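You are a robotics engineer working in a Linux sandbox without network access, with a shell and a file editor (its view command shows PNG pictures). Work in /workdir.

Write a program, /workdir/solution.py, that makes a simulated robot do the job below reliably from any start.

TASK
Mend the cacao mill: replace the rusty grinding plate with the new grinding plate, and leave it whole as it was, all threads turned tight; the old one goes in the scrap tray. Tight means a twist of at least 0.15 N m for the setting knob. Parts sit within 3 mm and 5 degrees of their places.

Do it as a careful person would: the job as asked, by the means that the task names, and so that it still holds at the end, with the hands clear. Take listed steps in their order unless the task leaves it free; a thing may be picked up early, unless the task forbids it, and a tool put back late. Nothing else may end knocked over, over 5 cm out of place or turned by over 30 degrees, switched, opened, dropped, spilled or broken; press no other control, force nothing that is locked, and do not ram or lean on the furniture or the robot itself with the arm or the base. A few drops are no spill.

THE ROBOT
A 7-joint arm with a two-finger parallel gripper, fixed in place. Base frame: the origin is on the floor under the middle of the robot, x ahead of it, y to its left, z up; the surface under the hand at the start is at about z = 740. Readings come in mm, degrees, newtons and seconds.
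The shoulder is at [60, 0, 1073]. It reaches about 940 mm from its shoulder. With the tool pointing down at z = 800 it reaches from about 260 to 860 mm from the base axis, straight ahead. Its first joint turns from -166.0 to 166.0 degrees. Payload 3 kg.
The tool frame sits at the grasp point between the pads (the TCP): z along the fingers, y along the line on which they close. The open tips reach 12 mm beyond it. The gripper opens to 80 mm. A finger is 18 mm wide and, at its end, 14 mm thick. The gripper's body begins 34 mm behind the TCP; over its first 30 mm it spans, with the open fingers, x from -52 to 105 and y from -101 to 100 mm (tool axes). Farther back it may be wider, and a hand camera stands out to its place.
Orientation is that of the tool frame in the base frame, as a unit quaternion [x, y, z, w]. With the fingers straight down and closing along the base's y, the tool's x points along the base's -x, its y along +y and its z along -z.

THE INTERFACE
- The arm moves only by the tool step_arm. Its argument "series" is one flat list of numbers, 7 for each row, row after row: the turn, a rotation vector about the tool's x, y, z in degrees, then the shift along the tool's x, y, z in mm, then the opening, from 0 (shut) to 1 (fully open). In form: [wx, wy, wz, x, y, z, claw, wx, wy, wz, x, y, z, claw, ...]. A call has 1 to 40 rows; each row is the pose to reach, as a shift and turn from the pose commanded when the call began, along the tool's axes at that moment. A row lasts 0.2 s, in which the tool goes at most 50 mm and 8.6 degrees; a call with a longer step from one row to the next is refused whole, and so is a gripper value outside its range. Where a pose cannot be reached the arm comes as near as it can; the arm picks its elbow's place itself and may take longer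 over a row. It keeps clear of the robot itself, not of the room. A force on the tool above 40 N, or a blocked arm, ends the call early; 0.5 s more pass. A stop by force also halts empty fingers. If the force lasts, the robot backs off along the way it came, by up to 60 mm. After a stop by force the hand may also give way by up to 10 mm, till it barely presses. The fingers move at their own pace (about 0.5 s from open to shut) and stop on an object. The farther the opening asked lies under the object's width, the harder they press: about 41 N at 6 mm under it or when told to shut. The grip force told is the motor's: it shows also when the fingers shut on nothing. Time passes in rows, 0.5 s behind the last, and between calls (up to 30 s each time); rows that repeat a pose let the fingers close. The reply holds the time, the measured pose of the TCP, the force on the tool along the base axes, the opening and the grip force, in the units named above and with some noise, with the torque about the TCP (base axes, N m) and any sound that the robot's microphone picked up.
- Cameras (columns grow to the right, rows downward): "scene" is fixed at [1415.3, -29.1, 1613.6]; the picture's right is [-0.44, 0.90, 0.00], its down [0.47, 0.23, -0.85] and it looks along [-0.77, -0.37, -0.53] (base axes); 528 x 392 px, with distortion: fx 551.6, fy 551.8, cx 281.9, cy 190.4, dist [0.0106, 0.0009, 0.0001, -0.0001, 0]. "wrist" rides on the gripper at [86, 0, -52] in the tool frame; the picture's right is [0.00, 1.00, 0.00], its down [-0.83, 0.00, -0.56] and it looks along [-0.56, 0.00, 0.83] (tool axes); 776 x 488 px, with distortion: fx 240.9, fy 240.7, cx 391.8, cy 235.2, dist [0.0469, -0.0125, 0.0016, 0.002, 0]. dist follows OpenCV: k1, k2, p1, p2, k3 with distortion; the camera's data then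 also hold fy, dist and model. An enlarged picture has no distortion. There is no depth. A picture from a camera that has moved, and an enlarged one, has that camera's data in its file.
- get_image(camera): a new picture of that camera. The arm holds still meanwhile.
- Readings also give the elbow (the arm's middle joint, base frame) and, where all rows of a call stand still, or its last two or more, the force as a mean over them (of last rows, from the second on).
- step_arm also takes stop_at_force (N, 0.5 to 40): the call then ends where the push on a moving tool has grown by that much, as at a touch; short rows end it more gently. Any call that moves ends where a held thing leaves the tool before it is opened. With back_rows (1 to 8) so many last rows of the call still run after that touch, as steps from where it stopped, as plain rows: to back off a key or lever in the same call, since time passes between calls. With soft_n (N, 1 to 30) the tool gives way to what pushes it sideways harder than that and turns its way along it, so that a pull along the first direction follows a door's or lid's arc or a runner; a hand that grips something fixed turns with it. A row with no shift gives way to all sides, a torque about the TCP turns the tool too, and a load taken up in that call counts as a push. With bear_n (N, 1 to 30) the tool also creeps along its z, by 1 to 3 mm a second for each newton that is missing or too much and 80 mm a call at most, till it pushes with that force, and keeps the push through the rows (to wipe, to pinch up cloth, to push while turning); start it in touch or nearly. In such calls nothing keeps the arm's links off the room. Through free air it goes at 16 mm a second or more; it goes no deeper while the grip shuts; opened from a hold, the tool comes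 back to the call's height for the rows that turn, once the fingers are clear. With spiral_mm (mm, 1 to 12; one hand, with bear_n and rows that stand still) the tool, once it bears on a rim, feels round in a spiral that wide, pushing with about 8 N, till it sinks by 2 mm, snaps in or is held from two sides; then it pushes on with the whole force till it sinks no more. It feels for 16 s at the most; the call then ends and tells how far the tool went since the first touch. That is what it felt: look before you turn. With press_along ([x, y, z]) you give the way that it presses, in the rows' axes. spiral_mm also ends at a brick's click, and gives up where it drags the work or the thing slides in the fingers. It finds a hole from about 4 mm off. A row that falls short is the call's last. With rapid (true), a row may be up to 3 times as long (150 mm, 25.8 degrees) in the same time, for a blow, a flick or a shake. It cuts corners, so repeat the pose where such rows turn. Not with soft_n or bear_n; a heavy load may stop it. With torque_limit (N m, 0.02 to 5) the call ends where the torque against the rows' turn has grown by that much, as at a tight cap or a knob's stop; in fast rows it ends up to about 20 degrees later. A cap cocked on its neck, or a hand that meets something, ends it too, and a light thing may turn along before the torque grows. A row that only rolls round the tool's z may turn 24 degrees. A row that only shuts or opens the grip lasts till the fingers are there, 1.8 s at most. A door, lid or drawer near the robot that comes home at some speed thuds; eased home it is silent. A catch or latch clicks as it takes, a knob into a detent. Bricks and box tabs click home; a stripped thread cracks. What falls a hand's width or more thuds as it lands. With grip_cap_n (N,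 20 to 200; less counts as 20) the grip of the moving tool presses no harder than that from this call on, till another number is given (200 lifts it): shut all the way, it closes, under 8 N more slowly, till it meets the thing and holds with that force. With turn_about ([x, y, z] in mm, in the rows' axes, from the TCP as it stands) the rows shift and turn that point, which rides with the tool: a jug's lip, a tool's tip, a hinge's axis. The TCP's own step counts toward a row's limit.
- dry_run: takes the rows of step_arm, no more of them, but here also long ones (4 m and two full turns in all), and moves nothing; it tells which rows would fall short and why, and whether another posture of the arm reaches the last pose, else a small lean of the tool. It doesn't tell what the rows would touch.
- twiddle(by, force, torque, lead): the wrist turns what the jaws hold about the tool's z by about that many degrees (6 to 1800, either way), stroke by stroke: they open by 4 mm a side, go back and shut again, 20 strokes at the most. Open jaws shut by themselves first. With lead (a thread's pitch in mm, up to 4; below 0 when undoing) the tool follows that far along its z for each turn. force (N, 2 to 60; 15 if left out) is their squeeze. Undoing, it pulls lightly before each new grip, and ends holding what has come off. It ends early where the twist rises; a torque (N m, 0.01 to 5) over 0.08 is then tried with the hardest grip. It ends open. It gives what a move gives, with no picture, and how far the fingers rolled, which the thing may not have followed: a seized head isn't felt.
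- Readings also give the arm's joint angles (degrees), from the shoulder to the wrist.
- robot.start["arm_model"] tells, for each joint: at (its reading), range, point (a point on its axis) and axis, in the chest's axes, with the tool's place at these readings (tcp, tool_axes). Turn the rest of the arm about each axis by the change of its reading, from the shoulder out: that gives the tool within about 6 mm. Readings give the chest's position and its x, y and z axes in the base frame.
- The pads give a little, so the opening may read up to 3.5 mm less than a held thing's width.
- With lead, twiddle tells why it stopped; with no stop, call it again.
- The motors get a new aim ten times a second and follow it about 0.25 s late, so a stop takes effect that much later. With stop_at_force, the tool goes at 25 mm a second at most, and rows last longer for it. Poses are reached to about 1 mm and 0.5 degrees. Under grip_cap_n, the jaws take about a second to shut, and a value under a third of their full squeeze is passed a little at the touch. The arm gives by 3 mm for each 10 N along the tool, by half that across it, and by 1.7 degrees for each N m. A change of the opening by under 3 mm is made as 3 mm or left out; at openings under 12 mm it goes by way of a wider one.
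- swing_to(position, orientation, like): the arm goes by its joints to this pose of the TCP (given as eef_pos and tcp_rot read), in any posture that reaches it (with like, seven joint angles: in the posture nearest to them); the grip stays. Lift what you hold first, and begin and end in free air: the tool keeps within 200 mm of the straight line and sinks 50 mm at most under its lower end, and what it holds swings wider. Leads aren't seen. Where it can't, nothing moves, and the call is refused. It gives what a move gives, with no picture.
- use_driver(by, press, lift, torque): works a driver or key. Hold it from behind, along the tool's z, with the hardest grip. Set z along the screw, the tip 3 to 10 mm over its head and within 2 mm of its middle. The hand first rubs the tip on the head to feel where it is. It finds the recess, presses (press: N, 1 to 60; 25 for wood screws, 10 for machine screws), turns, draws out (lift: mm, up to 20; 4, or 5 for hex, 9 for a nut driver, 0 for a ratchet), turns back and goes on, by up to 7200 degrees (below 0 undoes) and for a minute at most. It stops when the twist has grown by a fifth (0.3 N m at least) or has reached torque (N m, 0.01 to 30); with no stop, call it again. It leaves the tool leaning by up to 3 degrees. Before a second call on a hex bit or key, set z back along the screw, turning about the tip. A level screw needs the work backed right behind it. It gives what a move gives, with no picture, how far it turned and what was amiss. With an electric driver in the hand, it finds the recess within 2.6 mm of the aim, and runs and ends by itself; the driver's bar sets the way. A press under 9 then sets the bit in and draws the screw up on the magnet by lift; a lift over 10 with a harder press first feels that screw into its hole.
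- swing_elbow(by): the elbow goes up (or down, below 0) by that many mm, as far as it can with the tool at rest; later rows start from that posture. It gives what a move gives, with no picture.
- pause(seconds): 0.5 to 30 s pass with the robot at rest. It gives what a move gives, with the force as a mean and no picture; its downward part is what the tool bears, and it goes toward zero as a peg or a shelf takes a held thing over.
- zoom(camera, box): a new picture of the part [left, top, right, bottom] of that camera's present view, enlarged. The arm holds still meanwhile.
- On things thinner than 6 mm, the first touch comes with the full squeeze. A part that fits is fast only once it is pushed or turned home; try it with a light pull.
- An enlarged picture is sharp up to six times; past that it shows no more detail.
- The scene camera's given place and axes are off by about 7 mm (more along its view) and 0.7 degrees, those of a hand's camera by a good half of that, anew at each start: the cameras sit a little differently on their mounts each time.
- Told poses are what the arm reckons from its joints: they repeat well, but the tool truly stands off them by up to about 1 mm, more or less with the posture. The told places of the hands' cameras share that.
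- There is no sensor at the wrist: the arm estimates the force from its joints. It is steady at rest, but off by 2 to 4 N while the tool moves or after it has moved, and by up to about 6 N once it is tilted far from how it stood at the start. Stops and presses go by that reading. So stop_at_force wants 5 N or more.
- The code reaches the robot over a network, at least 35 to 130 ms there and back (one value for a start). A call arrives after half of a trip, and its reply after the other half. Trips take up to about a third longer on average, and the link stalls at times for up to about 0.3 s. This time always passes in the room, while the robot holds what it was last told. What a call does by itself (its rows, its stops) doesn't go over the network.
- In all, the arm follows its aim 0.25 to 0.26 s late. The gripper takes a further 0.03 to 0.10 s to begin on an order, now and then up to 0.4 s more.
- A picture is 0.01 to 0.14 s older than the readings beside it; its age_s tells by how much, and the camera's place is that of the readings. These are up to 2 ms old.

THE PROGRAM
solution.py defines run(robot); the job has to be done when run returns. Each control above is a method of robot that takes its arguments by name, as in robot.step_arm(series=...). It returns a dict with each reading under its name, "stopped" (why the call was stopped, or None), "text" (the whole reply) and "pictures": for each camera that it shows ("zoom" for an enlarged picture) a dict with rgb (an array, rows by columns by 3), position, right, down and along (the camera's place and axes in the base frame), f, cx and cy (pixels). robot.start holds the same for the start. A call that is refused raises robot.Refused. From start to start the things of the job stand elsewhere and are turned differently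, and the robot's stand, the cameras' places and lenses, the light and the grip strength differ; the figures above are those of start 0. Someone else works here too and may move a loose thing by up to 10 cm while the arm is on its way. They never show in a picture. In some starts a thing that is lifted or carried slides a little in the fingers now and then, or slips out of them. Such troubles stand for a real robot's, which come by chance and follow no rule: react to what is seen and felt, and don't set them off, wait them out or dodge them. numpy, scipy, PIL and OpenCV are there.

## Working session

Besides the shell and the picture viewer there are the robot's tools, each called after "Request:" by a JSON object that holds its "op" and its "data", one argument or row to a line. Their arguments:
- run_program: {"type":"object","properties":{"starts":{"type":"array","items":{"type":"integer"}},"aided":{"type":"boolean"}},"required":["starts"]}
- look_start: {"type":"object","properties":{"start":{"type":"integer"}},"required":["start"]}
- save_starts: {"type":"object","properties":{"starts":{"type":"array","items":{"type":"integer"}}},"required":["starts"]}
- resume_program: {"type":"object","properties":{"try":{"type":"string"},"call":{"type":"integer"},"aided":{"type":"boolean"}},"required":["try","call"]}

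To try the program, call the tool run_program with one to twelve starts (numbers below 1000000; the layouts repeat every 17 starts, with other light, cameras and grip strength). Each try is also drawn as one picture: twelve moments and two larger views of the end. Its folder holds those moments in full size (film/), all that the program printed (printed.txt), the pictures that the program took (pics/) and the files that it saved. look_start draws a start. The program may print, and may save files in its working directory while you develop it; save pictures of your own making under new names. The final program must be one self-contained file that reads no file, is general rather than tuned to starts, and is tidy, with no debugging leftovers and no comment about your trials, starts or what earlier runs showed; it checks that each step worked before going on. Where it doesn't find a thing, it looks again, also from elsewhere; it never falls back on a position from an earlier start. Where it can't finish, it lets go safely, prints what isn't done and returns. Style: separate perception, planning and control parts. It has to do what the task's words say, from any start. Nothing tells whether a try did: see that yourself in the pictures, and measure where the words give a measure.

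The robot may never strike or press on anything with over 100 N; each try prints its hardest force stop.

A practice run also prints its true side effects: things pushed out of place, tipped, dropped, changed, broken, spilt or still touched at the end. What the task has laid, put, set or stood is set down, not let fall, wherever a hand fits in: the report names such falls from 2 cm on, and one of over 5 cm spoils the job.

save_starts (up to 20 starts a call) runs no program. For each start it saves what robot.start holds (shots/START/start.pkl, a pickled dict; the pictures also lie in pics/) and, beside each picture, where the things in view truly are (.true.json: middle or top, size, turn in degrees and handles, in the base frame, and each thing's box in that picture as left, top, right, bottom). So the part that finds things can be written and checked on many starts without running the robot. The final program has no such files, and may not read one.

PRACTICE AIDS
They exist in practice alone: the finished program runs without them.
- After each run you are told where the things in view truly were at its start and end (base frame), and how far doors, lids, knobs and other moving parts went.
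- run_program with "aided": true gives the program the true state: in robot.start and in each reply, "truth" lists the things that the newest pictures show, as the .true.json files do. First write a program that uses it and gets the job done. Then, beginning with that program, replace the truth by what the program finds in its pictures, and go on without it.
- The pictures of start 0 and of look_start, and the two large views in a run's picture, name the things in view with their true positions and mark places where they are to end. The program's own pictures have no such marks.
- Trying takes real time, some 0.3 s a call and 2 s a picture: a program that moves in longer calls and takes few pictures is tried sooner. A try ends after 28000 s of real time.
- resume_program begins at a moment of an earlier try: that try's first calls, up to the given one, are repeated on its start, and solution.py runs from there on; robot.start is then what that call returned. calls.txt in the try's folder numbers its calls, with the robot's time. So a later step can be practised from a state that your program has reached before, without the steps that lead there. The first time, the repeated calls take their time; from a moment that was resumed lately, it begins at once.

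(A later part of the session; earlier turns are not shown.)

```bash
cd /workdir; sed -n 330,560p dev/src/50_task.py; cat dev/hook.py; cat /tmp/gap.py; cat dev/last.sh
```

```text
    def fetch(self, part, seats=()):
        """Gets a part into the fingers; with `seats`, in a grip that lets it go onto one."""
        arm, bench = self.arm, self.bench
        for _ in range(10):
            if arm.held:
                return
            if bench.is_toppled(part):
                self.stand_up()
                continue
            at = bench.where[part]
            at_mill = seats or bench.on_spindle(at)
            grip = self.planner.grip(part, arm.pose, seats) if at_mill else None
            if grip:
                if self.approach(part, grip, part.opening):
                    self.lift(part)
            elif self.approach(part, self.planner.any_grip(part, at), part.opening - 10):
                self.lift(part)
                if seats:
                    self.park()
        raise Trouble(f"the {part.name} could not be taken")

    def approach(self, part, grip, opening):
        """Brings the open fingers round a part.  Tells whether it lay where it was expected."""
        arm, bench = self.arm, self.bench
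        above = grip.raised(bench.headroom(part, bench.where[part]))
        arm.aim_opening = opening
        self.travel(above)
        grip = self.correct_grip(part, grip, above, any_turn=True)
        if grip is None:
            return False
        arm.line(grip.raised(25))
        if not arm.feel(grip, 3) and arm.height_over(grip) > 3:
            if not bench.is_toppled(part) or arm.height_over(grip) > 12:
                raise Trouble(f"something keeps the fingers from the {part.name}")
            grip = grip.raised(arm.height_over(grip) + 2)   # the hopper is wide enough for that
        arm.settle(grip)
        if part not in bench.fallen:
            grip = self.correct_grip(part, grip, above)
            if grip is None:
                return False
            arm.settle(grip)
        return True

    def correct_grip(self, part, grip, above, any_turn=False):
        """The grip, shifted to where the part is seen now; None if it has to be planned anew."""
        bench, before = self.bench, self.bench.where[part]
        if not self.eyes.confirm(part, any_turn=any_turn):
            self.arm.line(above)
            if bench.on_spindle(before):
                self.keep_track(STAND)
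            self.find(part)
            return None
        motion = bench.where[part] @ before.inverse()
        if grip.distance_to(motion @ grip) > 5 or before.angle_to(bench.where[part]) > 8:
            self.arm.line(above)
            return None
        yaw, lean, _ = grip.hand_angles
        return Pose.hand(motion @ grip.p, yaw + motion.yaw, lean)

    def lift(self, part):
        """Shuts the fingers on a part, unscrews it if need be, and raises it clear."""
        arm, bench = self.arm, self.bench
        at = bench.where[part]
        hold = arm.aim.inverse() @ at
        if part is KNOB and bench.on_spindle(at):
            if not self.turn_knob(-1, until="come off"):
                raise Trouble("the setting knob does not come off")
            at = arm.pose @ hold
        arm.shut()
        if not 0.7 * part.width < arm.opening < part.width + 4.5:
            self.lost = part
            raise Trouble(f"the fingers did not get hold of the {part.name}")
        arm.held, arm.hold = part, hold
        bench.take(part)
        arm.rise(bench.headroom(part, at), step=7)
        self.check_hold()

    def check_hold(self):
        """Looks how the part sits in the fingers.  Tells whether that could be seen."""
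        hold = self.eyes.held_part()
        self.arm.hold = hold or self.arm.hold
        return hold is not None

    def turn_knob(self, way, until, **options):
        """Screws the knob on (1) or off (-1), a turn at a time, centring on it before each.

        Tells whether the turning came to the end that is named by `until`.
        """
        arm, bench = self.arm, self.bench
        yaw = self.kinematics.middle_yaw(bench.where[KNOB].p) + 85 * way
        for _ in range(14):
            arm.jaws(KNOB.opening)
            arm.line(Pose.hand(bench.where[KNOB] @ (0, 0, KNOB.grip_height), self.hand_yaw))
            arm.roll(yaw - self.hand_yaw)
            if not self.eyes.confirm(KNOB):
                self.lost = KNOB
                raise Trouble("the setting knob is out of sight")
            arm.settle(Pose.hand(bench.where[KNOB] @ (0, 0, KNOB.grip_height), yaw))
            before = arm.pose
            why = arm.twiddle(by=360 * way, lead=THREAD_PITCH * way, force=self.KNOB_SQUEEZE,
                              **options)
            bench.note(KNOB, bench.where[KNOB].raised(arm.height_over(before)))
            if until in why:
                return True
        return False

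    # --- Putting the runner and hopper right ---

    def stand_up(self):
        """Swings the toppled runner back onto its foot, by its hopper."""
        arm, bench = self.arm, self.bench
        grip, angle = self.planner.righting(bench.where[RUNNER])
        if self.approach(RUNNER, grip, FULL_OPENING):
            arm.jaws(HOPPER.width - 4)
            swing = self.planner.swing(bench.where[RUNNER], arm.aim, angle, 36)
            arm.follow(swing, stop_at_force=20)
            arm.feel(arm.aim.raised(-20))
            arm.jaws(FULL_OPENING)
            self.lose(RUNNER, arm.pose)
            arm.rise(Bench.HOVER)
            self.recover()

    def straighten(self, hopper):
        """Lifts the hopper off the collar of the parked runner and lowers it onto it squarely."""
        arm, runner = self.arm, self.bench.where[RUNNER]
        grip = self.planner.any_grip(HOPPER, hopper)
        arm.aim_opening = FULL_OPENING
        self.travel(grip.raised(Bench.HOVER))
        if not arm.feel(grip, 3):
            raise Trouble("something keeps the fingers from the hopper")
        arm.jaws(HOPPER.width - 4)
        arm.rise(10, step=3)
        hopper = self.eyes.hopper(runner.raised(10)) or hopper.raised(10)
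        home = Pose.level(runner.p, hopper.yaw) @ hopper.inverse() @ arm.pose
        arm.settle(home.raised(10))
        arm.feel(home.raised(-3))
        arm.jaws(FULL_OPENING)
        arm.rise(Bench.HOVER)

    # --- Setting parts down ---

    def park(self):
        """Stands the held part on a free spot of the board."""
        arm, taken = self.arm, []
        for _ in range(4):
            place = self.planner.parking(arm.held, arm.pose, arm.hold, taken)
            self.carry(place)
            if self.eyes.is_bare(arm.held, place):
                return self.set_down(place)
            taken.append(place)
        raise Trouble(f"no free place for the {arm.held.name}")

    def set_down(self, place, opening=None):
        """Lowers the held part till it touches, and lets go."""
        arm = self.arm
        doubt = 6 if self.check_hold() and place.tilt < 1 else 30
        hand = place @ arm.hold.inverse()
        arm.line(hand.raised(doubt + 4))
        if arm.feel(hand.raised(-16)) or arm.height_over(hand) > doubt:
            raise Trouble(f"the {arm.held.name} did not touch down where it should")
        self.release(arm.held, place, opening)

    def let_go(self):
        """Lowers the held part onto whatever is under it."""
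        arm = self.arm
        arm.feel(arm.aim.raised(self.bench.level - 20 - arm.pose.p[2]), 4)
        arm.jaws(arm.held.opening)

    def release(self, part, place, opening=None):
        """Lets go of the part that stands at `place`, rises, and looks at it."""
        arm, bench = self.arm, self.bench
        arm.jaws(opening or part.opening - 4)
        bench.note(part, place)
        arm.rise(bench.headroom(part, place))
        if place.tilt > 1:
            self.lose(part, place)
        elif not self.eyes.confirm(part, any_turn=True):
            self.lost = part
        self.recover()

    def insert(self, part):
        """Threads the held part onto the spindle, down to its seat.  Gives its pose there."""
        arm, bench = self.arm, self.bench
        short, leeway = (KNOB_THREAD, 4.5) if part is KNOB else (0, 2)
        for twist in (0, 0, 4, -4):
            seat = self.aim_at_spindle(part).raised(short).spun(twist)
            hand = seat @ arm.hold.inverse()
            arm.settle(hand.raised(bench.level + SPINDLE_TOP + 3 - seat.p[2]))
            arm.feel(hand.raised(-5), 2.5)
            for _ in range(3):
                if arm.height_over(hand) > leeway:
                    arm.spiral(3)
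            if arm.height_over(hand) <= leeway:
                return seat
            arm.rise(bench.level + SPINDLE_TOP + 25 - (arm.pose @ arm.hold).p[2], step=8)
        self.park()
        raise Trouble(f"the {part.name} does not go onto its seat")

    def aim_at_spindle(self, part):
        """Brings the held part over the spindle and looks at both.  Gives the seat to go for."""
        arm, bench = self.arm, self.bench
        seat, stand = self.planner.seat(part, arm.pose, arm.hold), bench.where[STAND]
        for attempt in range(4):
            if seat is None:
                break
            self.carry(seat)
            if attempt == 0:
                self.check_mill()
            if stand.is_near(bench.where[STAND], 1, 1):
                bench.note(STAND, stand)    # it has not moved, and was measured better before
            if not self.check_hold():
                break
            seat = self.planner.seat(part, arm.pose, arm.hold)
            if seat and arm.pose.is_near(seat @ arm.hold.inverse(), 8, 6):
                return seat
        self.park()
        raise Trouble(f"the {part.name} needs a new grip")


def run(robot):
    job = Job(robot)
    try:
        job.mend()
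    except Exception as trouble:    # whatever it is, the hand must not stay loaded
        print("Stopped:", trouble)
        job.give_up()
        print("Not done:", "; ".join(name for name, _ in job.steps))


# ---- development hook: logs only ----
import pickle, time, traceback, sys
np.set_printoptions(suppress=True, precision=1, linewidth=200)
TN = {KNOB: 'setting knob', CRANK: 'mill crank', RUNNER: 'mill runner', OLD_PLATE: 'rusty grinding plate', NEW_PLATE: 'grinding plate', TRAY: 'scrap tray', STAND: 'cacao mill stand'}
TN[HOPPER] = 'copper hopper'
TC = {HOPPER: (0, 0, 36), KNOB: (0, 0, 12), CRANK: (39.5, 0, 23), RUNNER: (0, 0, 37.5), OLD_PLATE: (0, 0, 8), NEW_PLATE: (0, 0, 8), TRAY: (0, 0, 10), STAND: (0, 0, 78)}
_T = {}; _t = [0]; _LOG = []; _sup = [0]; _job = []; _F = open('trace.txt', 'w')
def _p(*a): print('%6.1f' % _t[0], *a, file=_F, flush=True)
def _err(th, P):
    t = _T.get(TN.get(th))
    if P is None: return 'NONE' + (' true %s yaw %s tilt %s' % (t['centre'], t['yaw'], t['tilt']) if t else '')
    if not t: return '%s yaw %.0f tilt %.0f' % (P.p, P.yaw, P.tilt)
    return 'err %s yaw %.1f tilt %.0f/%.0f' % (P @ TC[th] - t['centre'], wrap(P.yaw - t['yaw'], th.symmetry or 1e-9), P.tilt, t['tilt'])
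def _wrap(cls, name, after=None, before=None):
    f = getattr(cls, name)
    def g(s, *a, **k):
        if before: before(s, *a, **k)
        r = f(s, *a, **k)
        if after: after(s, r, *a, **k)
        return r
    setattr(cls, name, g)
def _read(s, rep):
    _t[0] = rep['t']
    for t in rep.get('truth', []): _T[t['name']] = t
    extra = [l for l in rep.get('text', '').split('\n') if any(w in l for w in ('sound', 'heard', 'leant', 'blocked', 'thud', 'crack'))]
    if (rep['stopped'] and 'as much as was asked' not in rep['stopped'] and 'it sank' not in rep['stopped'] and 'come off' not in rep['stopped'] and 'torque asked' not in rep['stopped']) or extra: _p('   !!', rep['stopped'], extra, rep['eef_pos'], rep['ft_force'], rep['joint angles'])
_wrap(Arm, 'read', before=_read)
def _view(s, r, picture, **k):
    pic = dict(picture); pic['rgb'] = cv2.imencode('.png', pic['rgb'][:, :, ::-1])[1]
    _LOG.append(dict(tag='t%.0f' % _t[0], pic=pic, truth=dict(_T), p=s.arm.pose.p, R=s.arm.pose.R, opening=s.arm.opening, mount=(s.mount.p, s.mount.R), cast=s.cast,
                     where={t.name: (P.p, P.R) for t, P in s.bench.where.items()}, held=s.arm.held and (s.arm.held.name, s.arm.hold.p, s.arm.hold.R), board=s.bench.board, level=s.bench.level))
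_wrap(Eyes, 'view', _view)
_wrap(Fit, '__init__', lambda s, r, *a, **k: _sup.append(s.support))
def _s(): m = max(_sup); _sup[:] = [0]; return 'sup %.2f #%d' % (m, len(_LOG) - 1)
_wrap(Eyes, 'measure', lambda s, r, th, *a, **k: _p('  measure', th.name, _err(th, r), _s()), lambda *a, **k: _s())
_wrap(Eyes, 'measure_fallen', lambda s, r, th, *a, **k: _p('  fallen', k, th.name, _err(th, r), _s()), lambda *a, **k: _s())
_wrap(Eyes, 'held_part', lambda s, r: _p('  held', s.arm.held.name, _err(s.arm.held, r and s.arm.pose @ r), r and ('slid', r @ (0, 0, 15) - s.arm.hold @ (0, 0, 15), round(r.angle_to(s.arm.hold), 1)), _s()), lambda *a, **k: _s())
_wrap(Eyes, 'is_bare', lambda s, r, *a: r or _p('  NOT BARE', _s()))
_wrap(Arm, 'twiddle', lambda s, r, **k: _p('  twiddle', k['by'], r, s.pose.p, s.force, s.joints.round()))
_wrap(Arm, 'spiral', lambda s, r, *a: _p('  spiral', s.pose.p, s.stopped))
_wrap(Arm, 'shut', lambda s, r: _p('  shut', s.opening, s.force))
_wrap(Arm, 'feel', lambda s, r, g, *a: _p('  feel', r, s.pose.p - g.p, s.force))
_wrap(Job, 'travel', lambda s, r, g: _p('  at', s.arm.pose.p, s.arm.pose.hand_angles.round(), 'q', s.arm.joints.round(), 'gap %d' % s.planner.arm_gaps(s.arm.joints[None])[0]))
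_wrap(Job, 'calibrate', lambda s, r: _p('calibrated', s.eyes.mount.p, Rotation.from_matrix(s.eyes.mount.R).as_rotvec(degrees=True), _err(STAND, s.bench.where[STAND]), s.bench.level, _sup[-1]))
_wrap(Job, 'note_mill', lambda s, r, v, m: _p('mill', m.p, round(m.yaw), 'crank', round(s.bench.crank_turn), 'leaflet', LEAFLET in s.bench.where and (s.bench.where[LEAFLET].p, round(s.bench.where[LEAFLET].yaw)), np.array(v.cast) * 100))
for _n in ('find', 'fetch', 'insert', 'park', 'back_off'): _wrap(Job, _n, before=lambda s, *a, _n=_n, **k: _p(_n.upper(), getattr(a[0], 'name', '') if a else ''))
_wrap(Trouble, '__init__', lambda s, r, *a: _p('TROUBLE', a))
INJECT = {}
_BY = {t.name: t for t in (*TN, LEAFLET)}
_follow = Arm.follow
def _dropping(s, poses, **o):
    """lets the held part fall on the way, as a test of the recovery"""
    drops = INJECT.get('drops', []); caller = sys._getframe(1).f_code.co_name; poses = list(poses)
    if drops and s.held and s.held.name == drops[0][0] and caller == 'travel':
        name, skip, radius = drops[0]; axis = _job[0].bench.where[STAND].p
        d = [apart((P @ s.hold).p, axis) for P in poses]
        hit = [k for k in range(len(d)) if (d[k] >= radius if d[0] < d[-1] else d[k] <= radius)]
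        if skip: drops[0] = (name, skip - 1, radius)
        elif hit:
            drops.pop(0); part, hold = s.held, s.hold; k = hit[0]
            if k: _follow(s, poses[:k])
            goal = poses[k]
            if k and abs(d[k] - d[k - 1]) > 1: goal = poses[k - 1].toward(poses[k], (radius - d[k - 1]) / (d[k] - d[k - 1]))
            _follow(s, [goal] * 2); s.held = None; s.aim_opening = part.opening; _follow(s, [goal] * 5)
            _p('DROPPED', name, (s.pose @ hold).p - axis); s.aim_opening = 0; _follow(s, [s.aim] * 3)
            raise Slipped(part, s.pose @ hold)
    return _follow(s, poses, **o)
Arm.follow = _dropping
_init = Job.__init__
def _restore(s, robot):
    now = robot.start; e = INJECT.get('entry')
    if e: robot.start = dict(INJECT['start']); robot.start['pictures'] = {'wrist': dict(INJECT['start']['pictures']['wrist'], rgb=np.zeros((488, 776, 3), np.uint8))}
    _init(s, robot); _job.append(s)
    if e:
        if 'eef_pos' not in now: now = robot.pause(seconds=0.5)
        s.arm.read(now); s.arm.aim = s.arm.pose; s.arm.aim_opening = 0 if e['held'] else s.arm.opening
        b = s.bench; b.where = {_BY[n]: Pose(*P) for n, P in e['where'].items()}; b.board, b.level, b.crank_turn = e['board'], e['level'], INJECT['crank_turn']
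        s.eyes.mount, s.eyes.cast = Pose(*e['mount']), e['cast']
        if e['held']: s.arm.held, s.arm.hold = _BY[e['held'][0]], Pose(*e['held'][1:])
        s.lost = _BY.get(INJECT.get('lost')); s.steps = [s.steps[k] for k in INJECT['steps']]
Job.__init__ = _restore
_run = run; _REC = []
def _pack(r): return {**r, 'pictures': {c: dict(p, rgb=cv2.imencode('.png', p['rgb'])[1]) for c, p in (r.get('pictures') or {}).items()}}
def run(robot):
    class R:
        Refused = robot.Refused; start = robot.start
        def __getattr__(s, n):
            def f(**k):
                r = getattr(robot, n)(**k); _REC.append((n, k, _pack(r)))
                for t in r.get('truth', []): _T[t['name']] = t
                return r
            return f
    try: _run(R())
    except Exception: traceback.print_exc(file=sys.stdout)
    _p('END', time.process_time()); pickle.dump(_LOG, open('log.pkl', 'wb')); pickle.dump((_pack(robot.start), _REC), open('rec.pkl', 'wb'))
def _collect(s):
    """drops the held part at a random spot beside the spindle and takes pictures of it"""
    import os
    r = np.random.default_rng(int.from_bytes(os.urandom(4), 'little')); arm = s.arm; part = arm.held
    rad = r.uniform(*INJECT['collect']); arm.line(arm.aim.shifted(rad * heading(r.uniform(0, 360))), 20); arm.jaws(part.opening); s.robot.pause(seconds=2)
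    arm.line(arm.aim.raised(60), 20); s.eyes.wide(); s.eyes.scene(); used = []
    for k in range(3):
        c = np.array(_T[TN[part]]['centre'], float); c[2] = min(c[2], 790)
        used += s.planner.viewpoints(np.r_[c[:2], 752], 260, 1, arm.pose, used); s.travel(used[-1]); s.eyes.wide()
        c = np.array(_T[TN[part]]['centre'], float); s.eyes.close(part, Pose(np.r_[c[:2], 752]), 25, True)
    print('radius', round(rad), [(n, (np.array(_T[n]['centre']) - s.bench.where[STAND].p).round(), _T[n]['tilt']) for n in [TN[part]] + [TN[HOPPER]] * (part is RUNNER)])
_mend = Job.mend
Job.mend = lambda s: _collect(s) if 'collect' in INJECT else _mend(s)
import sys; sys.path.insert(0,'/workdir/dev')
from tr import *
BY[LEAFLET.name]=LEAFLET
for d in sorted(sum((glob.glob('/workdir/runs/%s*'%a) for a in sys.argv[1:]),[])):
    st,rec=pickle.load(open(d+'/rec.pkl','rb')); L=pickle.load(open(d+'/log.pkl','rb')); K=Kinematics(st)
    T={}
    for e in L: T.update(e['truth'])
    leaf=true(T,LEAFLET,0); bel=Pose(*L[-1]['where']['leaflet'])
    R=[r for n,k,r in rec if 'joint angles' in r and not r.get('pictures')]
    q=np.array([r['joint angles'] for r in R]); g=clearance(K.balls(q),K.ball_radii,LEAFLET.placed(bel)); k=g.argmin()
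    P=Pose.of_tool(R[k]); qp,_=K.solve([P]); gp=clearance(K.balls(qp),K.ball_radii,LEAFLET.placed(bel))[0]
    b=np.min([o.distance(K.balls(q[k:k+1]))-K.ball_radii for o in LEAFLET.placed(bel)],axis=0)[0].argmin()
    gt=clearance(K.balls(q),K.ball_radii,[Box((-2e3,-2e3,0),(2e3,2e3,752))]).min()
    print(d[-12:],int(d.split('start')[1])%17,'t %.0f gap %.0f (ball %d) predicted %.0f'%(R[k]['t'],g[k],b,gp),q[k].round(),qp[0].round(),P.hand_angles.round(),'table %.0f'%gt, 'leaf err',(bel.p-leaf.p).round())
cd /workdir; d=$(ls -d runs/* | tail -1); echo $d; grep -v 'measure.*NONE\|twiddle' $d/trace.txt | cut -c1-170 | head -${1:-70}
```

```bash
cd /workdir; grep -n -B14 -A8 leant runs/061*426/trace.txt | cut -c1-260; python /tmp/gap.py 052 054 061 | cut -c1-220
```

```text
64- 379.1   at [ 745.8 -246.5  873.6] [90. -0.  0.] q [ -27.   45.   10.   81.   -9.   54. -105.] gap 206
65- 379.1   held runner err [ 0.8 -0.2  0.2] yaw 0.4 tilt 0/0 ('slid', array([-0.1,  0. ,  0. ]), 0.0) sup 0.79 #40
66- 384.3   feel False [ 0.6 -0.6 16. ] [ 2.7 -0.1 -1.5]
67- 387.4   measure runner err [ 0.3 -0.4  0.6] yaw 1.7 tilt 0/0 sup 0.71 #41
68- 387.4 FETCH rusty plate
69- 392.0   at [784.1  95.  937.8] [ 91. -42.   0.] q [ 18.  50.  -2.  66. -39.  81. -61.] gap 116
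70- 392.0   measure rusty plate err [-0.2 -0.1 -0.4] yaw 0.3 tilt 0/0 sup 0.89 #42
71- 397.8   feel True [-0.3  0.4  0.3] [1.7 0.1 3.1]
72- 402.6   measure rusty plate err [ 0.3  0.2 -0.5] yaw 0.5 tilt 0/0 sup 0.87 #43
73- 409.2   shut 55.5 [1.1 1.6 1.9]
74- 413.6   held rusty plate err [ 0.4 -0.3 -0.4] yaw 0.6 tilt 0/0 ('slid', array([-0.1,  0. ,  0.2]), 0.1) sup 0.84 #44
75- 419.7   at [806.4 374.5 815.2] [-150.  -42.    0.] q [   6.   67.   24.   70.  -64.    8. -141.] gap 52
76- 419.7   measure scrap tray err [ 1.6 -0.4 -0.9] yaw 0.5 tilt 0/0 sup 0.60 #45
77- 419.7   held rusty plate err [ 0.3 -0.7 -1. ] yaw 0.9 tilt 0/0 ('slid', array([-0.1,  0. ,  0. ]), 0.1) sup 0.87 #46
78: 423.8    !! stopped in row 8: the force on the tool changed by as much as was asked; the commanded pose now lies on the row's line, as far along as the tool got ['the forearm leant on something, up to 7 N'] [809.3, 374.8, 772.2] [0.5, -1.8, 0.6] [7.9, 74.0
79- 424.9   feel False [ 0.1 -0.3 15.9] [ 1.1 -1.7 -0.2]
80- 428.0   measure rusty plate err [ 1.3 -1.4 -0.7] yaw 0.7 tilt 0/0 sup 0.86 #47
81- 428.0 FETCH new plate
82- 432.9   at [638.9 181.3 806.7] [-178.    0.    0.] q [ -17.   40.   35.  112.  -36.   39. -141.] gap 53
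83- 432.9   measure new plate err [ 1.2 -0.8 -0.5] yaw 1.7 tilt 15/15 sup 0.81 #48
84- 437.4   feel True [ 0.  -0.6 -0.1] [4.4 0.8 1. ]
85- 442.2   measure new plate err [ 0.9 -0.8 -0.6] yaw 2.2 tilt 15/15 sup 0.77 #49
86- 448.9   shut 55.9 [ 3.5 -0.1  1.7]Traceback (most recent call last):
  File "/tmp/gap.py", line 5, in <module>
    st,rec=pickle.load(open(d+'/rec.pkl','rb')); L=pickle.load(open(d+'/log.pkl','rb')); K=Kinematics(st)
                       ~~~~^^^^^^^^^^^^^^^^^^^
FileNotFoundError: [Errno 2] No such file or directory: '/workdir/runs/052_start213/rec.pkl'
```

```bash
cd /workdir; cat dev/src/20_perception.py | sed -n 1,330p
```

```text
# =================================================================================================
# Perception: things are spotted by their colours, and measured by laying their outlines on the
# edges in an enlarged picture.  A fit's `support` is the share of the outline that is borne out.
# =================================================================================================

class View:
    """A picture with its camera.  `mount` corrects the place that is told for the camera."""

    def __init__(self, picture, mount=Pose(), near=(), cast=(0, 0)):
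        axes = np.column_stack([picture["right"], picture["down"], picture["along"]])
        self.camera = Pose(picture["position"], Rotation.from_matrix(axes).as_matrix()) @ mount
        self.focal = np.array([picture["f"], picture.get("fy", picture["f"])])
        self.centre = np.array([picture["cx"], picture["cy"]])
        self.distortion = np.array(picture.get("dist", np.zeros(5)), float)
        self.rgb = picture["rgb"]
        self.size = np.array(self.rgb.shape[1::-1])
        self.near = list(near)      # solids of the hand that are in the way
        self.cast = cast            # the camera's tint, to be taken off the hues

    def pixels(self, local):
        """Where points, given in the camera's frame, appear."""
        x, y = np.moveaxis(local[..., :2] / np.maximum(local[..., 2:], 1e-3), -1, 0)
        k1, k2, p1, p2, _ = self.distortion
        r2 = np.minimum(x * x + y * y, 4.0)
        bulge = 1 + k1 * r2 + k2 * r2 * r2
        bent = [x * bulge + 2 * p1 * x * y + p2 * (r2 + 2 * x * x),
                y * bulge + 2 * p2 * x * y + p1 * (r2 + 2 * y * y)]
        return np.stack(bent, axis=-1) * self.focal + self.centre

    def project(self, points):
        return self.pixels(self.camera.inverse() @ points)

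    def holds(self, pixels, border=2):
        return ((pixels > border) & (pixels < self.size - 1 - border)).all(axis=-1)

    def hides(self, points, solids):
        """Which points have the hand or one of the solids between them and the camera."""
        sight = (self.camera.p - points)[:, None]
        by_point = points[:, None] + np.linspace(0, 14.5, 60)[:, None] ** 2 * unit(sight)
        by_camera = self.camera.p - np.linspace(0, 0.5, 25)[:, None] * sight
        hidden = np.zeros(len(points), bool)
        for solid in (*solids, *self.near):
            hidden[~hidden] = solid.distance(by_point[~hidden]).min(axis=1) < -0.05
        for solid in self.near:
            hidden[~hidden] = solid.distance(by_camera[~hidden]).min(axis=1) < 1.0
        return hidden

    def colours(self, points):
        """The tones at rows of points, and whether each point is in sight."""
        local = self.camera.inverse() @ points
        pixels = self.pixels(local)
        shown = self.holds(pixels) & (local[..., 2] > 25)
        shown &= self.sample(self.hand_mask, pixels) == 0
        return self.sample(self.tones, pixels) - np.float32([0, *self.cast]), shown

    def share_seen(self, points, solids=()):
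        _, shown = self.colours(points[None])
        return (shown[0] & ~self.hides(points, solids)).mean()

    def hue(self, points):
        """The usual hue at the points that are in sight."""
        tones, shown = self.colours(points[None])
        return np.median((tones[shown] if shown.any() else tones[0])[:, 1:], axis=0)

    def shows_wood(self, points, tolerance):
        """For rows of points: whether each one shows bare wood, and whether it is in sight."""
        tones, shown = self.colours(points)
        return shown & (np.linalg.norm(tones[..., 1:] - WOOD, axis=-1) < tolerance), shown

    @staticmethod
    def sample(image, pixels):
        pixels = pixels.astype(np.float32)
        return cv2.remap(image, pixels[..., 0], pixels[..., 1], cv2.INTER_LINEAR,
                         borderMode=cv2.BORDER_REPLICATE)

    def hand_mask(self):
        mask = np.zeros(self.rgb.shape[:2], np.uint8)
        for solid in self.near:
            local = self.camera.inverse() @ solid.corners()
            pixels = local[:, :2] / np.maximum(local[:, 2:], 3) * self.focal + self.centre
            cv2.fillConvexPoly(mask, cv2.convexHull(pixels.round().astype(np.int32)), 1)
        return mask

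    def tones(self):
        """Lightness and two hues, as logarithms, so that shade leaves the hues alone."""
        logs = cv2.GaussianBlur(np.log(self.rgb.astype(np.float32) + 15), (0, 0), 1.1)
        return logs @ np.float32([[1 / 3, 1, 0], [1 / 3, -1, -1], [1 / 3, 0, 1]])

    def slopes(self):
        """How the tones change along the picture's x and y."""
        weighted = self.tones * np.float32([1.0, 1.8, 1.5])
        return [cv2.Sobel(weighted, -1, *order, scale=1 / 8) for order in ((1, 0), (0, 1))]

    def edges_near(self, across, pixels):
        """A map of the edges that lie square to a direction, spread by so many pixels."""
        by_x, by_y = self.slopes
        cos, sin, _ = np.float32(heading(across))
        rise = np.linalg.norm(by_x * cos + by_y * sin, axis=-1)
        along = np.linalg.norm(by_y * cos - by_x * sin, axis=-1)
        strength = np.maximum(rise - 1.5 * along - 0.008, 0)
        strength = cv2.GaussianBlur(strength / (strength + 0.02), (0, 0), 1.0)
        strength = cv2.dilate(strength, np.ones((round(1.5 * pixels),) * 2))
        return cv2.GaussianBlur(strength, (0, 0), pixels / 2)


class Trace:
    """The picture's edges that run beside the expected outline of a thing."""

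    PEAKS = 5       # the edges that are kept for each point of the outline

    def __init__(self, view, thing, local, others, reach):
        """`local` is the thing's pose in the camera's frame; `reach` how far to look, in mm."""
        pose = view.camera @ local
        points, tangents = thing.outline(local.inverse().p)
        seen = view.holds(view.pixels(local @ points)) & ((local @ points)[:, 2] > 25)
        seen[seen] = ~view.hides(pose @ points[seen], [*thing.placed(pose), *others])
        self.view, self.points, tangents = view, points[seen], tangents[seen]
        self.base = view.pixels(local @ self.points)
        along = unit(view.pixels(local @ (self.points + 0.1 * tangents)) - self.base)
        self.normals = along[:, ::-1] * [1, -1]
        self.scale = view.focal[0] / (local @ self.points)[:, 2]     # pixels for a mm
        self.peaks = self.strengths = np.zeros((0, self.PEAKS))
        if reach and seen.any():
            self.find_peaks(along, reach)

    def find_peaks(self, along, reach):
        half = math.ceil(reach * self.scale.max()) + 5
        steps = np.arange(-half, half + 1.0)
        across = self.base[:, None] + steps[:, None] * self.normals[:, None]
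        by_x, by_y = (sum(self.view.sample(slope, across + side * along[:, None])
                          for side in (-2, 0, 2)) / 3 for slope in self.view.slopes)
        rise, skew = (np.linalg.norm(by_x * way[:, None, :1] + by_y * way[:, None, 1:], axis=-1)
                      for way in (self.normals, along))
        sharp = rise - cv2.morphologyEx(rise, cv2.MORPH_OPEN, np.ones((1, 11), np.uint8))
        left, middle, right = rise[:, :-2], rise[:, 1:-1], rise[:, 2:]
        is_peak = (middle > left) & (middle >= right)
        strength = np.maximum(sharp - skew - 0.004, 0)[:, 1:-1] * is_peak
        place = steps[1:-1] + 0.5 * (right - left) / np.maximum(2 * middle - left - right, 1e-6)
        strongest = np.argsort(-strength, axis=1)[:, :self.PEAKS]
        strength = np.take_along_axis(strength, strongest, axis=1)
        self.peaks = np.take_along_axis(place, strongest, axis=1) / self.scale[:, None]
        self.strengths = strength / (strength + 0.02)

    def offsets(self, local):
        """How far each outline point moves across the outline, in mm, for another pose."""
        moved = self.view.pixels(local @ self.points) - self.base
        return (moved * self.normals).sum(axis=1) / self.scale


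class Fit:
    """Finds the unknowns that lay the outlines of things on the edges in the pictures.

    A sighting is (view, thing, other solids, place), where place(unknowns) gives the thing's
    pose in the camera's frame.  `spread` tells how large each unknown may be.  With `reach`, the
    edges are first searched that far from the outline.
    """

    def __init__(self, sightings, spread, first=None, reach=None):
        self.sightings, self.spread = sightings, np.maximum(spread, 0.01)
        self.unknowns = np.zeros(len(spread)) if first is None else np.array(first, float)
        self.support = 0.0
        if reach and self.trace(reach):
            self.search(reach)
        for width in (0.9, 0.4):
            if self.trace(4 * width + 1):
                change, self.support = self.refine(np.zeros(len(spread)), (1.5 * width, width))
                self.unknowns = self.unknowns + change

    def trace(self, reach):
        """Gathers the edges near the outlines as they lie now.  Tells whether there are enough."""
        traces, slopes = [], []
        for view, thing, others, place in self.sightings:
            trace = Trace(view, thing, place(self.unknowns), others, reach)
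            traces.append(trace)
            slopes.append(np.column_stack([trace.offsets(place(self.unknowns + step)) / 0.05
                                           for step in 0.05 * np.eye(len(self.spread))]))
        self.slopes = np.vstack(slopes)
        self.peaks = np.vstack([trace.peaks for trace in traces])
        self.strengths = np.vstack([trace.strengths for trace in traces])
        self.pixel = np.concatenate([1 / trace.scale for trace in traces])[:, None]
        return len(self.peaks) >= 20

    def agreement(self, changes, width):
        """For each change, outline point and peak: how well the peak agrees, and its miss."""
        miss = self.peaks - (changes @ self.slopes.T)[..., None]
        variance = width ** 2 + 0.5 * self.pixel ** 2
        return self.strengths * np.exp(-0.5 * miss ** 2 / variance), miss

    def search(self, reach):
        """Tries changes all over the spread, and follows the best few home."""
        changes = np.random.default_rng(0).uniform(-1, 1, (1500, len(self.spread))) * self.spread
        changes[:300] *= np.linspace(0, 1, 300)[:, None]
        width = max(0.6, reach / 10)
        scores = np.concatenate([self.agreement(part, width)[0].max(axis=2).mean(axis=1)
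                                 for part in np.split(changes, 15)])
        change, _ = best(self.refine(changes[k], (width, 0.7 * width, 0.5))
                         for k in np.argsort(-scores)[:12])
        self.unknowns = self.unknowns + change

    def refine(self, change, widths):
        """Improves a change by robust least squares.  Gives it with its support."""
        prior = np.diag(1 / self.spread ** 2)
        for width in np.repeat(widths, 4):
            agreement, miss = self.agreement(change, width)
            shares = agreement ** 2
            pull = (shares * miss).sum(axis=1) / (shares.sum(axis=1) + 1e-12)
            variance = width ** 2 + self.pixel[:, 0] ** 2
            weighted = self.slopes.T * agreement.max(axis=1) * 0.3 / variance
            change = change + np.linalg.solve(weighted @ self.slopes + prior,
                                              weighted @ pull - prior @ (self.unknowns + change))
        return change, float(self.agreement(change, 0.45)[0].max(axis=1).mean())


def best(findings):
    """Of (finding, score) pairs, the one that scores highest."""
    return max(findings, key=lambda finding: finding[1], default=(None, 0.0))


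def fit_pose(view, thing, pose, spread, others, reach=None):
    back = view.camera.inverse()
    return Fit([(view, thing, others, lambda x: back @ pose.nudged(x))], spread, reach=reach)


def refit(view, thing, pose, spread, others=(), reach=None):
    """The pose near `pose` that suits the picture best, with its support."""
    fit = fit_pose(view, thing, pose, spread, others, reach)
    return pose.nudged(fit.unknowns), fit.support


def refit_loosely(view, thing, pose, others):
    """Like refit, for a thing that may be off and tilted any way."""
    return refit(view, thing, pose, (8, 8, 8, 7, 7, 7 if thing.symmetry else 0), others, reach=9)


def best_turn(view, thing, poses, others):
    """Like refit, for a thing that may be turned any way about its axis from any of the poses."""
    spread, findings = (1, 1, 1, 0, 3 if thing is CRANK else 0, 8), []
    for pose, yaw in itertools.product(poses, np.arange(0, thing.symmetry, 10)):
        turned = pose.spun(wrap(yaw, thing.symmetry))
        fit = fit_pose(view, thing, turned, spread, others)
        evidence = (fit.support - 0.3) * math.sqrt(len(fit.peaks))
        findings.append(((turned.nudged(fit.unknowns), fit.support), evidence))
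    return best(findings)[0]


def rummage(view, thing, poses, others):
    """Like refit, for a thing that lies near any of many poses and is mostly in sight."""
    middle, back = poses[0] @ thing.middle, view.camera.inverse()
    sketch = replace(thing, edges=[edge[::2] for edge in thing.edges])
    shifts = grid(np.zeros(3), 12 + 0.4 * np.ptp(thing.bounds[:, 0]), 2.5)
    offsets = view.project(middle + shifts) - view.project(middle)
    scale = view.focal[0] / (back @ middle)[2]
    maps = np.array([view.edges_near(15 * k, 2 * scale) for k in range(12)])
    tries = []
    for pose in poses:
        trace = Trace(view, sketch, back @ pose, (), reach=0)
        ways = np.round(np.degrees(np.arctan2(*trace.normals.T[::-1])) / 15).astype(int) % 12
        x, y = np.clip(trace.base + offsets[:, None], 0, view.size - 1).astype(int).T
        scores = (maps[ways[:, None], y, x] - 0.2).sum(axis=0) / math.sqrt(len(x) + 20)
        tries.append((scores.max(), pose.shifted(shifts[scores.argmax()])))
    tries.sort(key=lambda attempt: -attempt[0])
    likely = [pose for _, pose in tries[:200] if looks_right(view, thing, pose)][:16]
    outline = dots(*thing.edges, count=60)
    return best((pose, support * min(1, 0.25 + view.share_seen(pose @ outline, others)))
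                for pose, support in (refit_loosely(view, thing, pose, others) for pose in likely))


def looks_right(view, thing, pose):
    """Whether the colours bear a pose out: a plate's face, the hopper's wall, the knob's ends."""
    if thing in PLATES:
        _, face, _ = thing.marks[0]
        is_rusty = view.hue(pose @ face)[0] > 0.15
        return is_rusty == (thing is OLD_PLATE)
    if thing in (RUNNER, TOPPLED) and pose.tilt > 30:
        return view.hue(pose @ dots(ring(28, 50)))[0] > COPPER[0] / 3
    facing = pose.R[:, 2] @ unit(view.camera.p - pose.p)
    if thing is KNOB and abs(facing) > 0.5:
        end = pose @ dots(ring(9, KNOB.bounds[1, 2] if facing > 0 else 0))
        is_brass = view.hue(end)[1] < BRASS[1] / 2
        return is_brass == (facing < 0)
    return True


def likeness(view, marks, centres, yaw):
    """How well the colours suit the marks, for a level thing at each of the centres."""
    total = np.zeros(len(centres))
    for hue, inside, outside in marks:
        points = np.vstack([inside, outside]) @ turn("z", -yaw)
        tones, shown = view.colours(centres[:, None] + points)
        off = np.linalg.norm(tones[..., -len(hue):] - hue, axis=-1)
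        off = np.where(shown, off, np.median(off, axis=1, keepdims=True))
        has = np.sort(off[:, :len(inside)])[:, len(inside) // 4:]
        lacks = np.sort(off[:, len(inside):])[:, :len(outside) * 3 // 4]
        total += (lacks.mean(axis=1) - has.mean(axis=1)) * (shown.mean(axis=1) > 0.5)
    return total


def spot(view, marks, centres, yaws=(0,), count=4, allowed=lambda centres, yaw: True):
    """The likeliest level poses among the centres and yaws, each with its likeness."""
    centres = centres[view.holds(view.project(centres), -60)]
    if len(centres) == 0:
        return []
    scores = np.array([likeness(view, marks, centres, yaw) * allowed(centres, yaw) for yaw in yaws])
    turns, scores = scores.argmax(axis=0), scores.max(axis=0)
    found = []
    while len(found) < count and scores.max() > 0:
        k = int(scores.argmax())
        found.append((Pose.level(centres[k], yaws[turns[k]]), float(scores[k])))
        scores[np.linalg.norm(centres - centres[k], axis=1) < 25] = 0
    return found


def blob(hue, radius):
    """The marks of a round patch."""
    return [(hue, dots(ring(0.35 * radius, 12, step=1), ring(0.7 * radius, 12, step=1)),
             dots(ring(radius + 16, 12)))]


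def spot_mill(view, centres, least=0.45):
    """The rough pose of the whole mill, by its green stand and red knob; or None."""
    lift = KNOB.seat * UP
    marks = STAND.marks + [(hue, has + lift, lacks + lift) for hue, has, lacks in KNOB.marks]
    pose, score = best(spot(view, marks, centres, range(0, 90, 10), count=1))
    return pose if score > least else None


def spot_crank_turn(view, mill):
```

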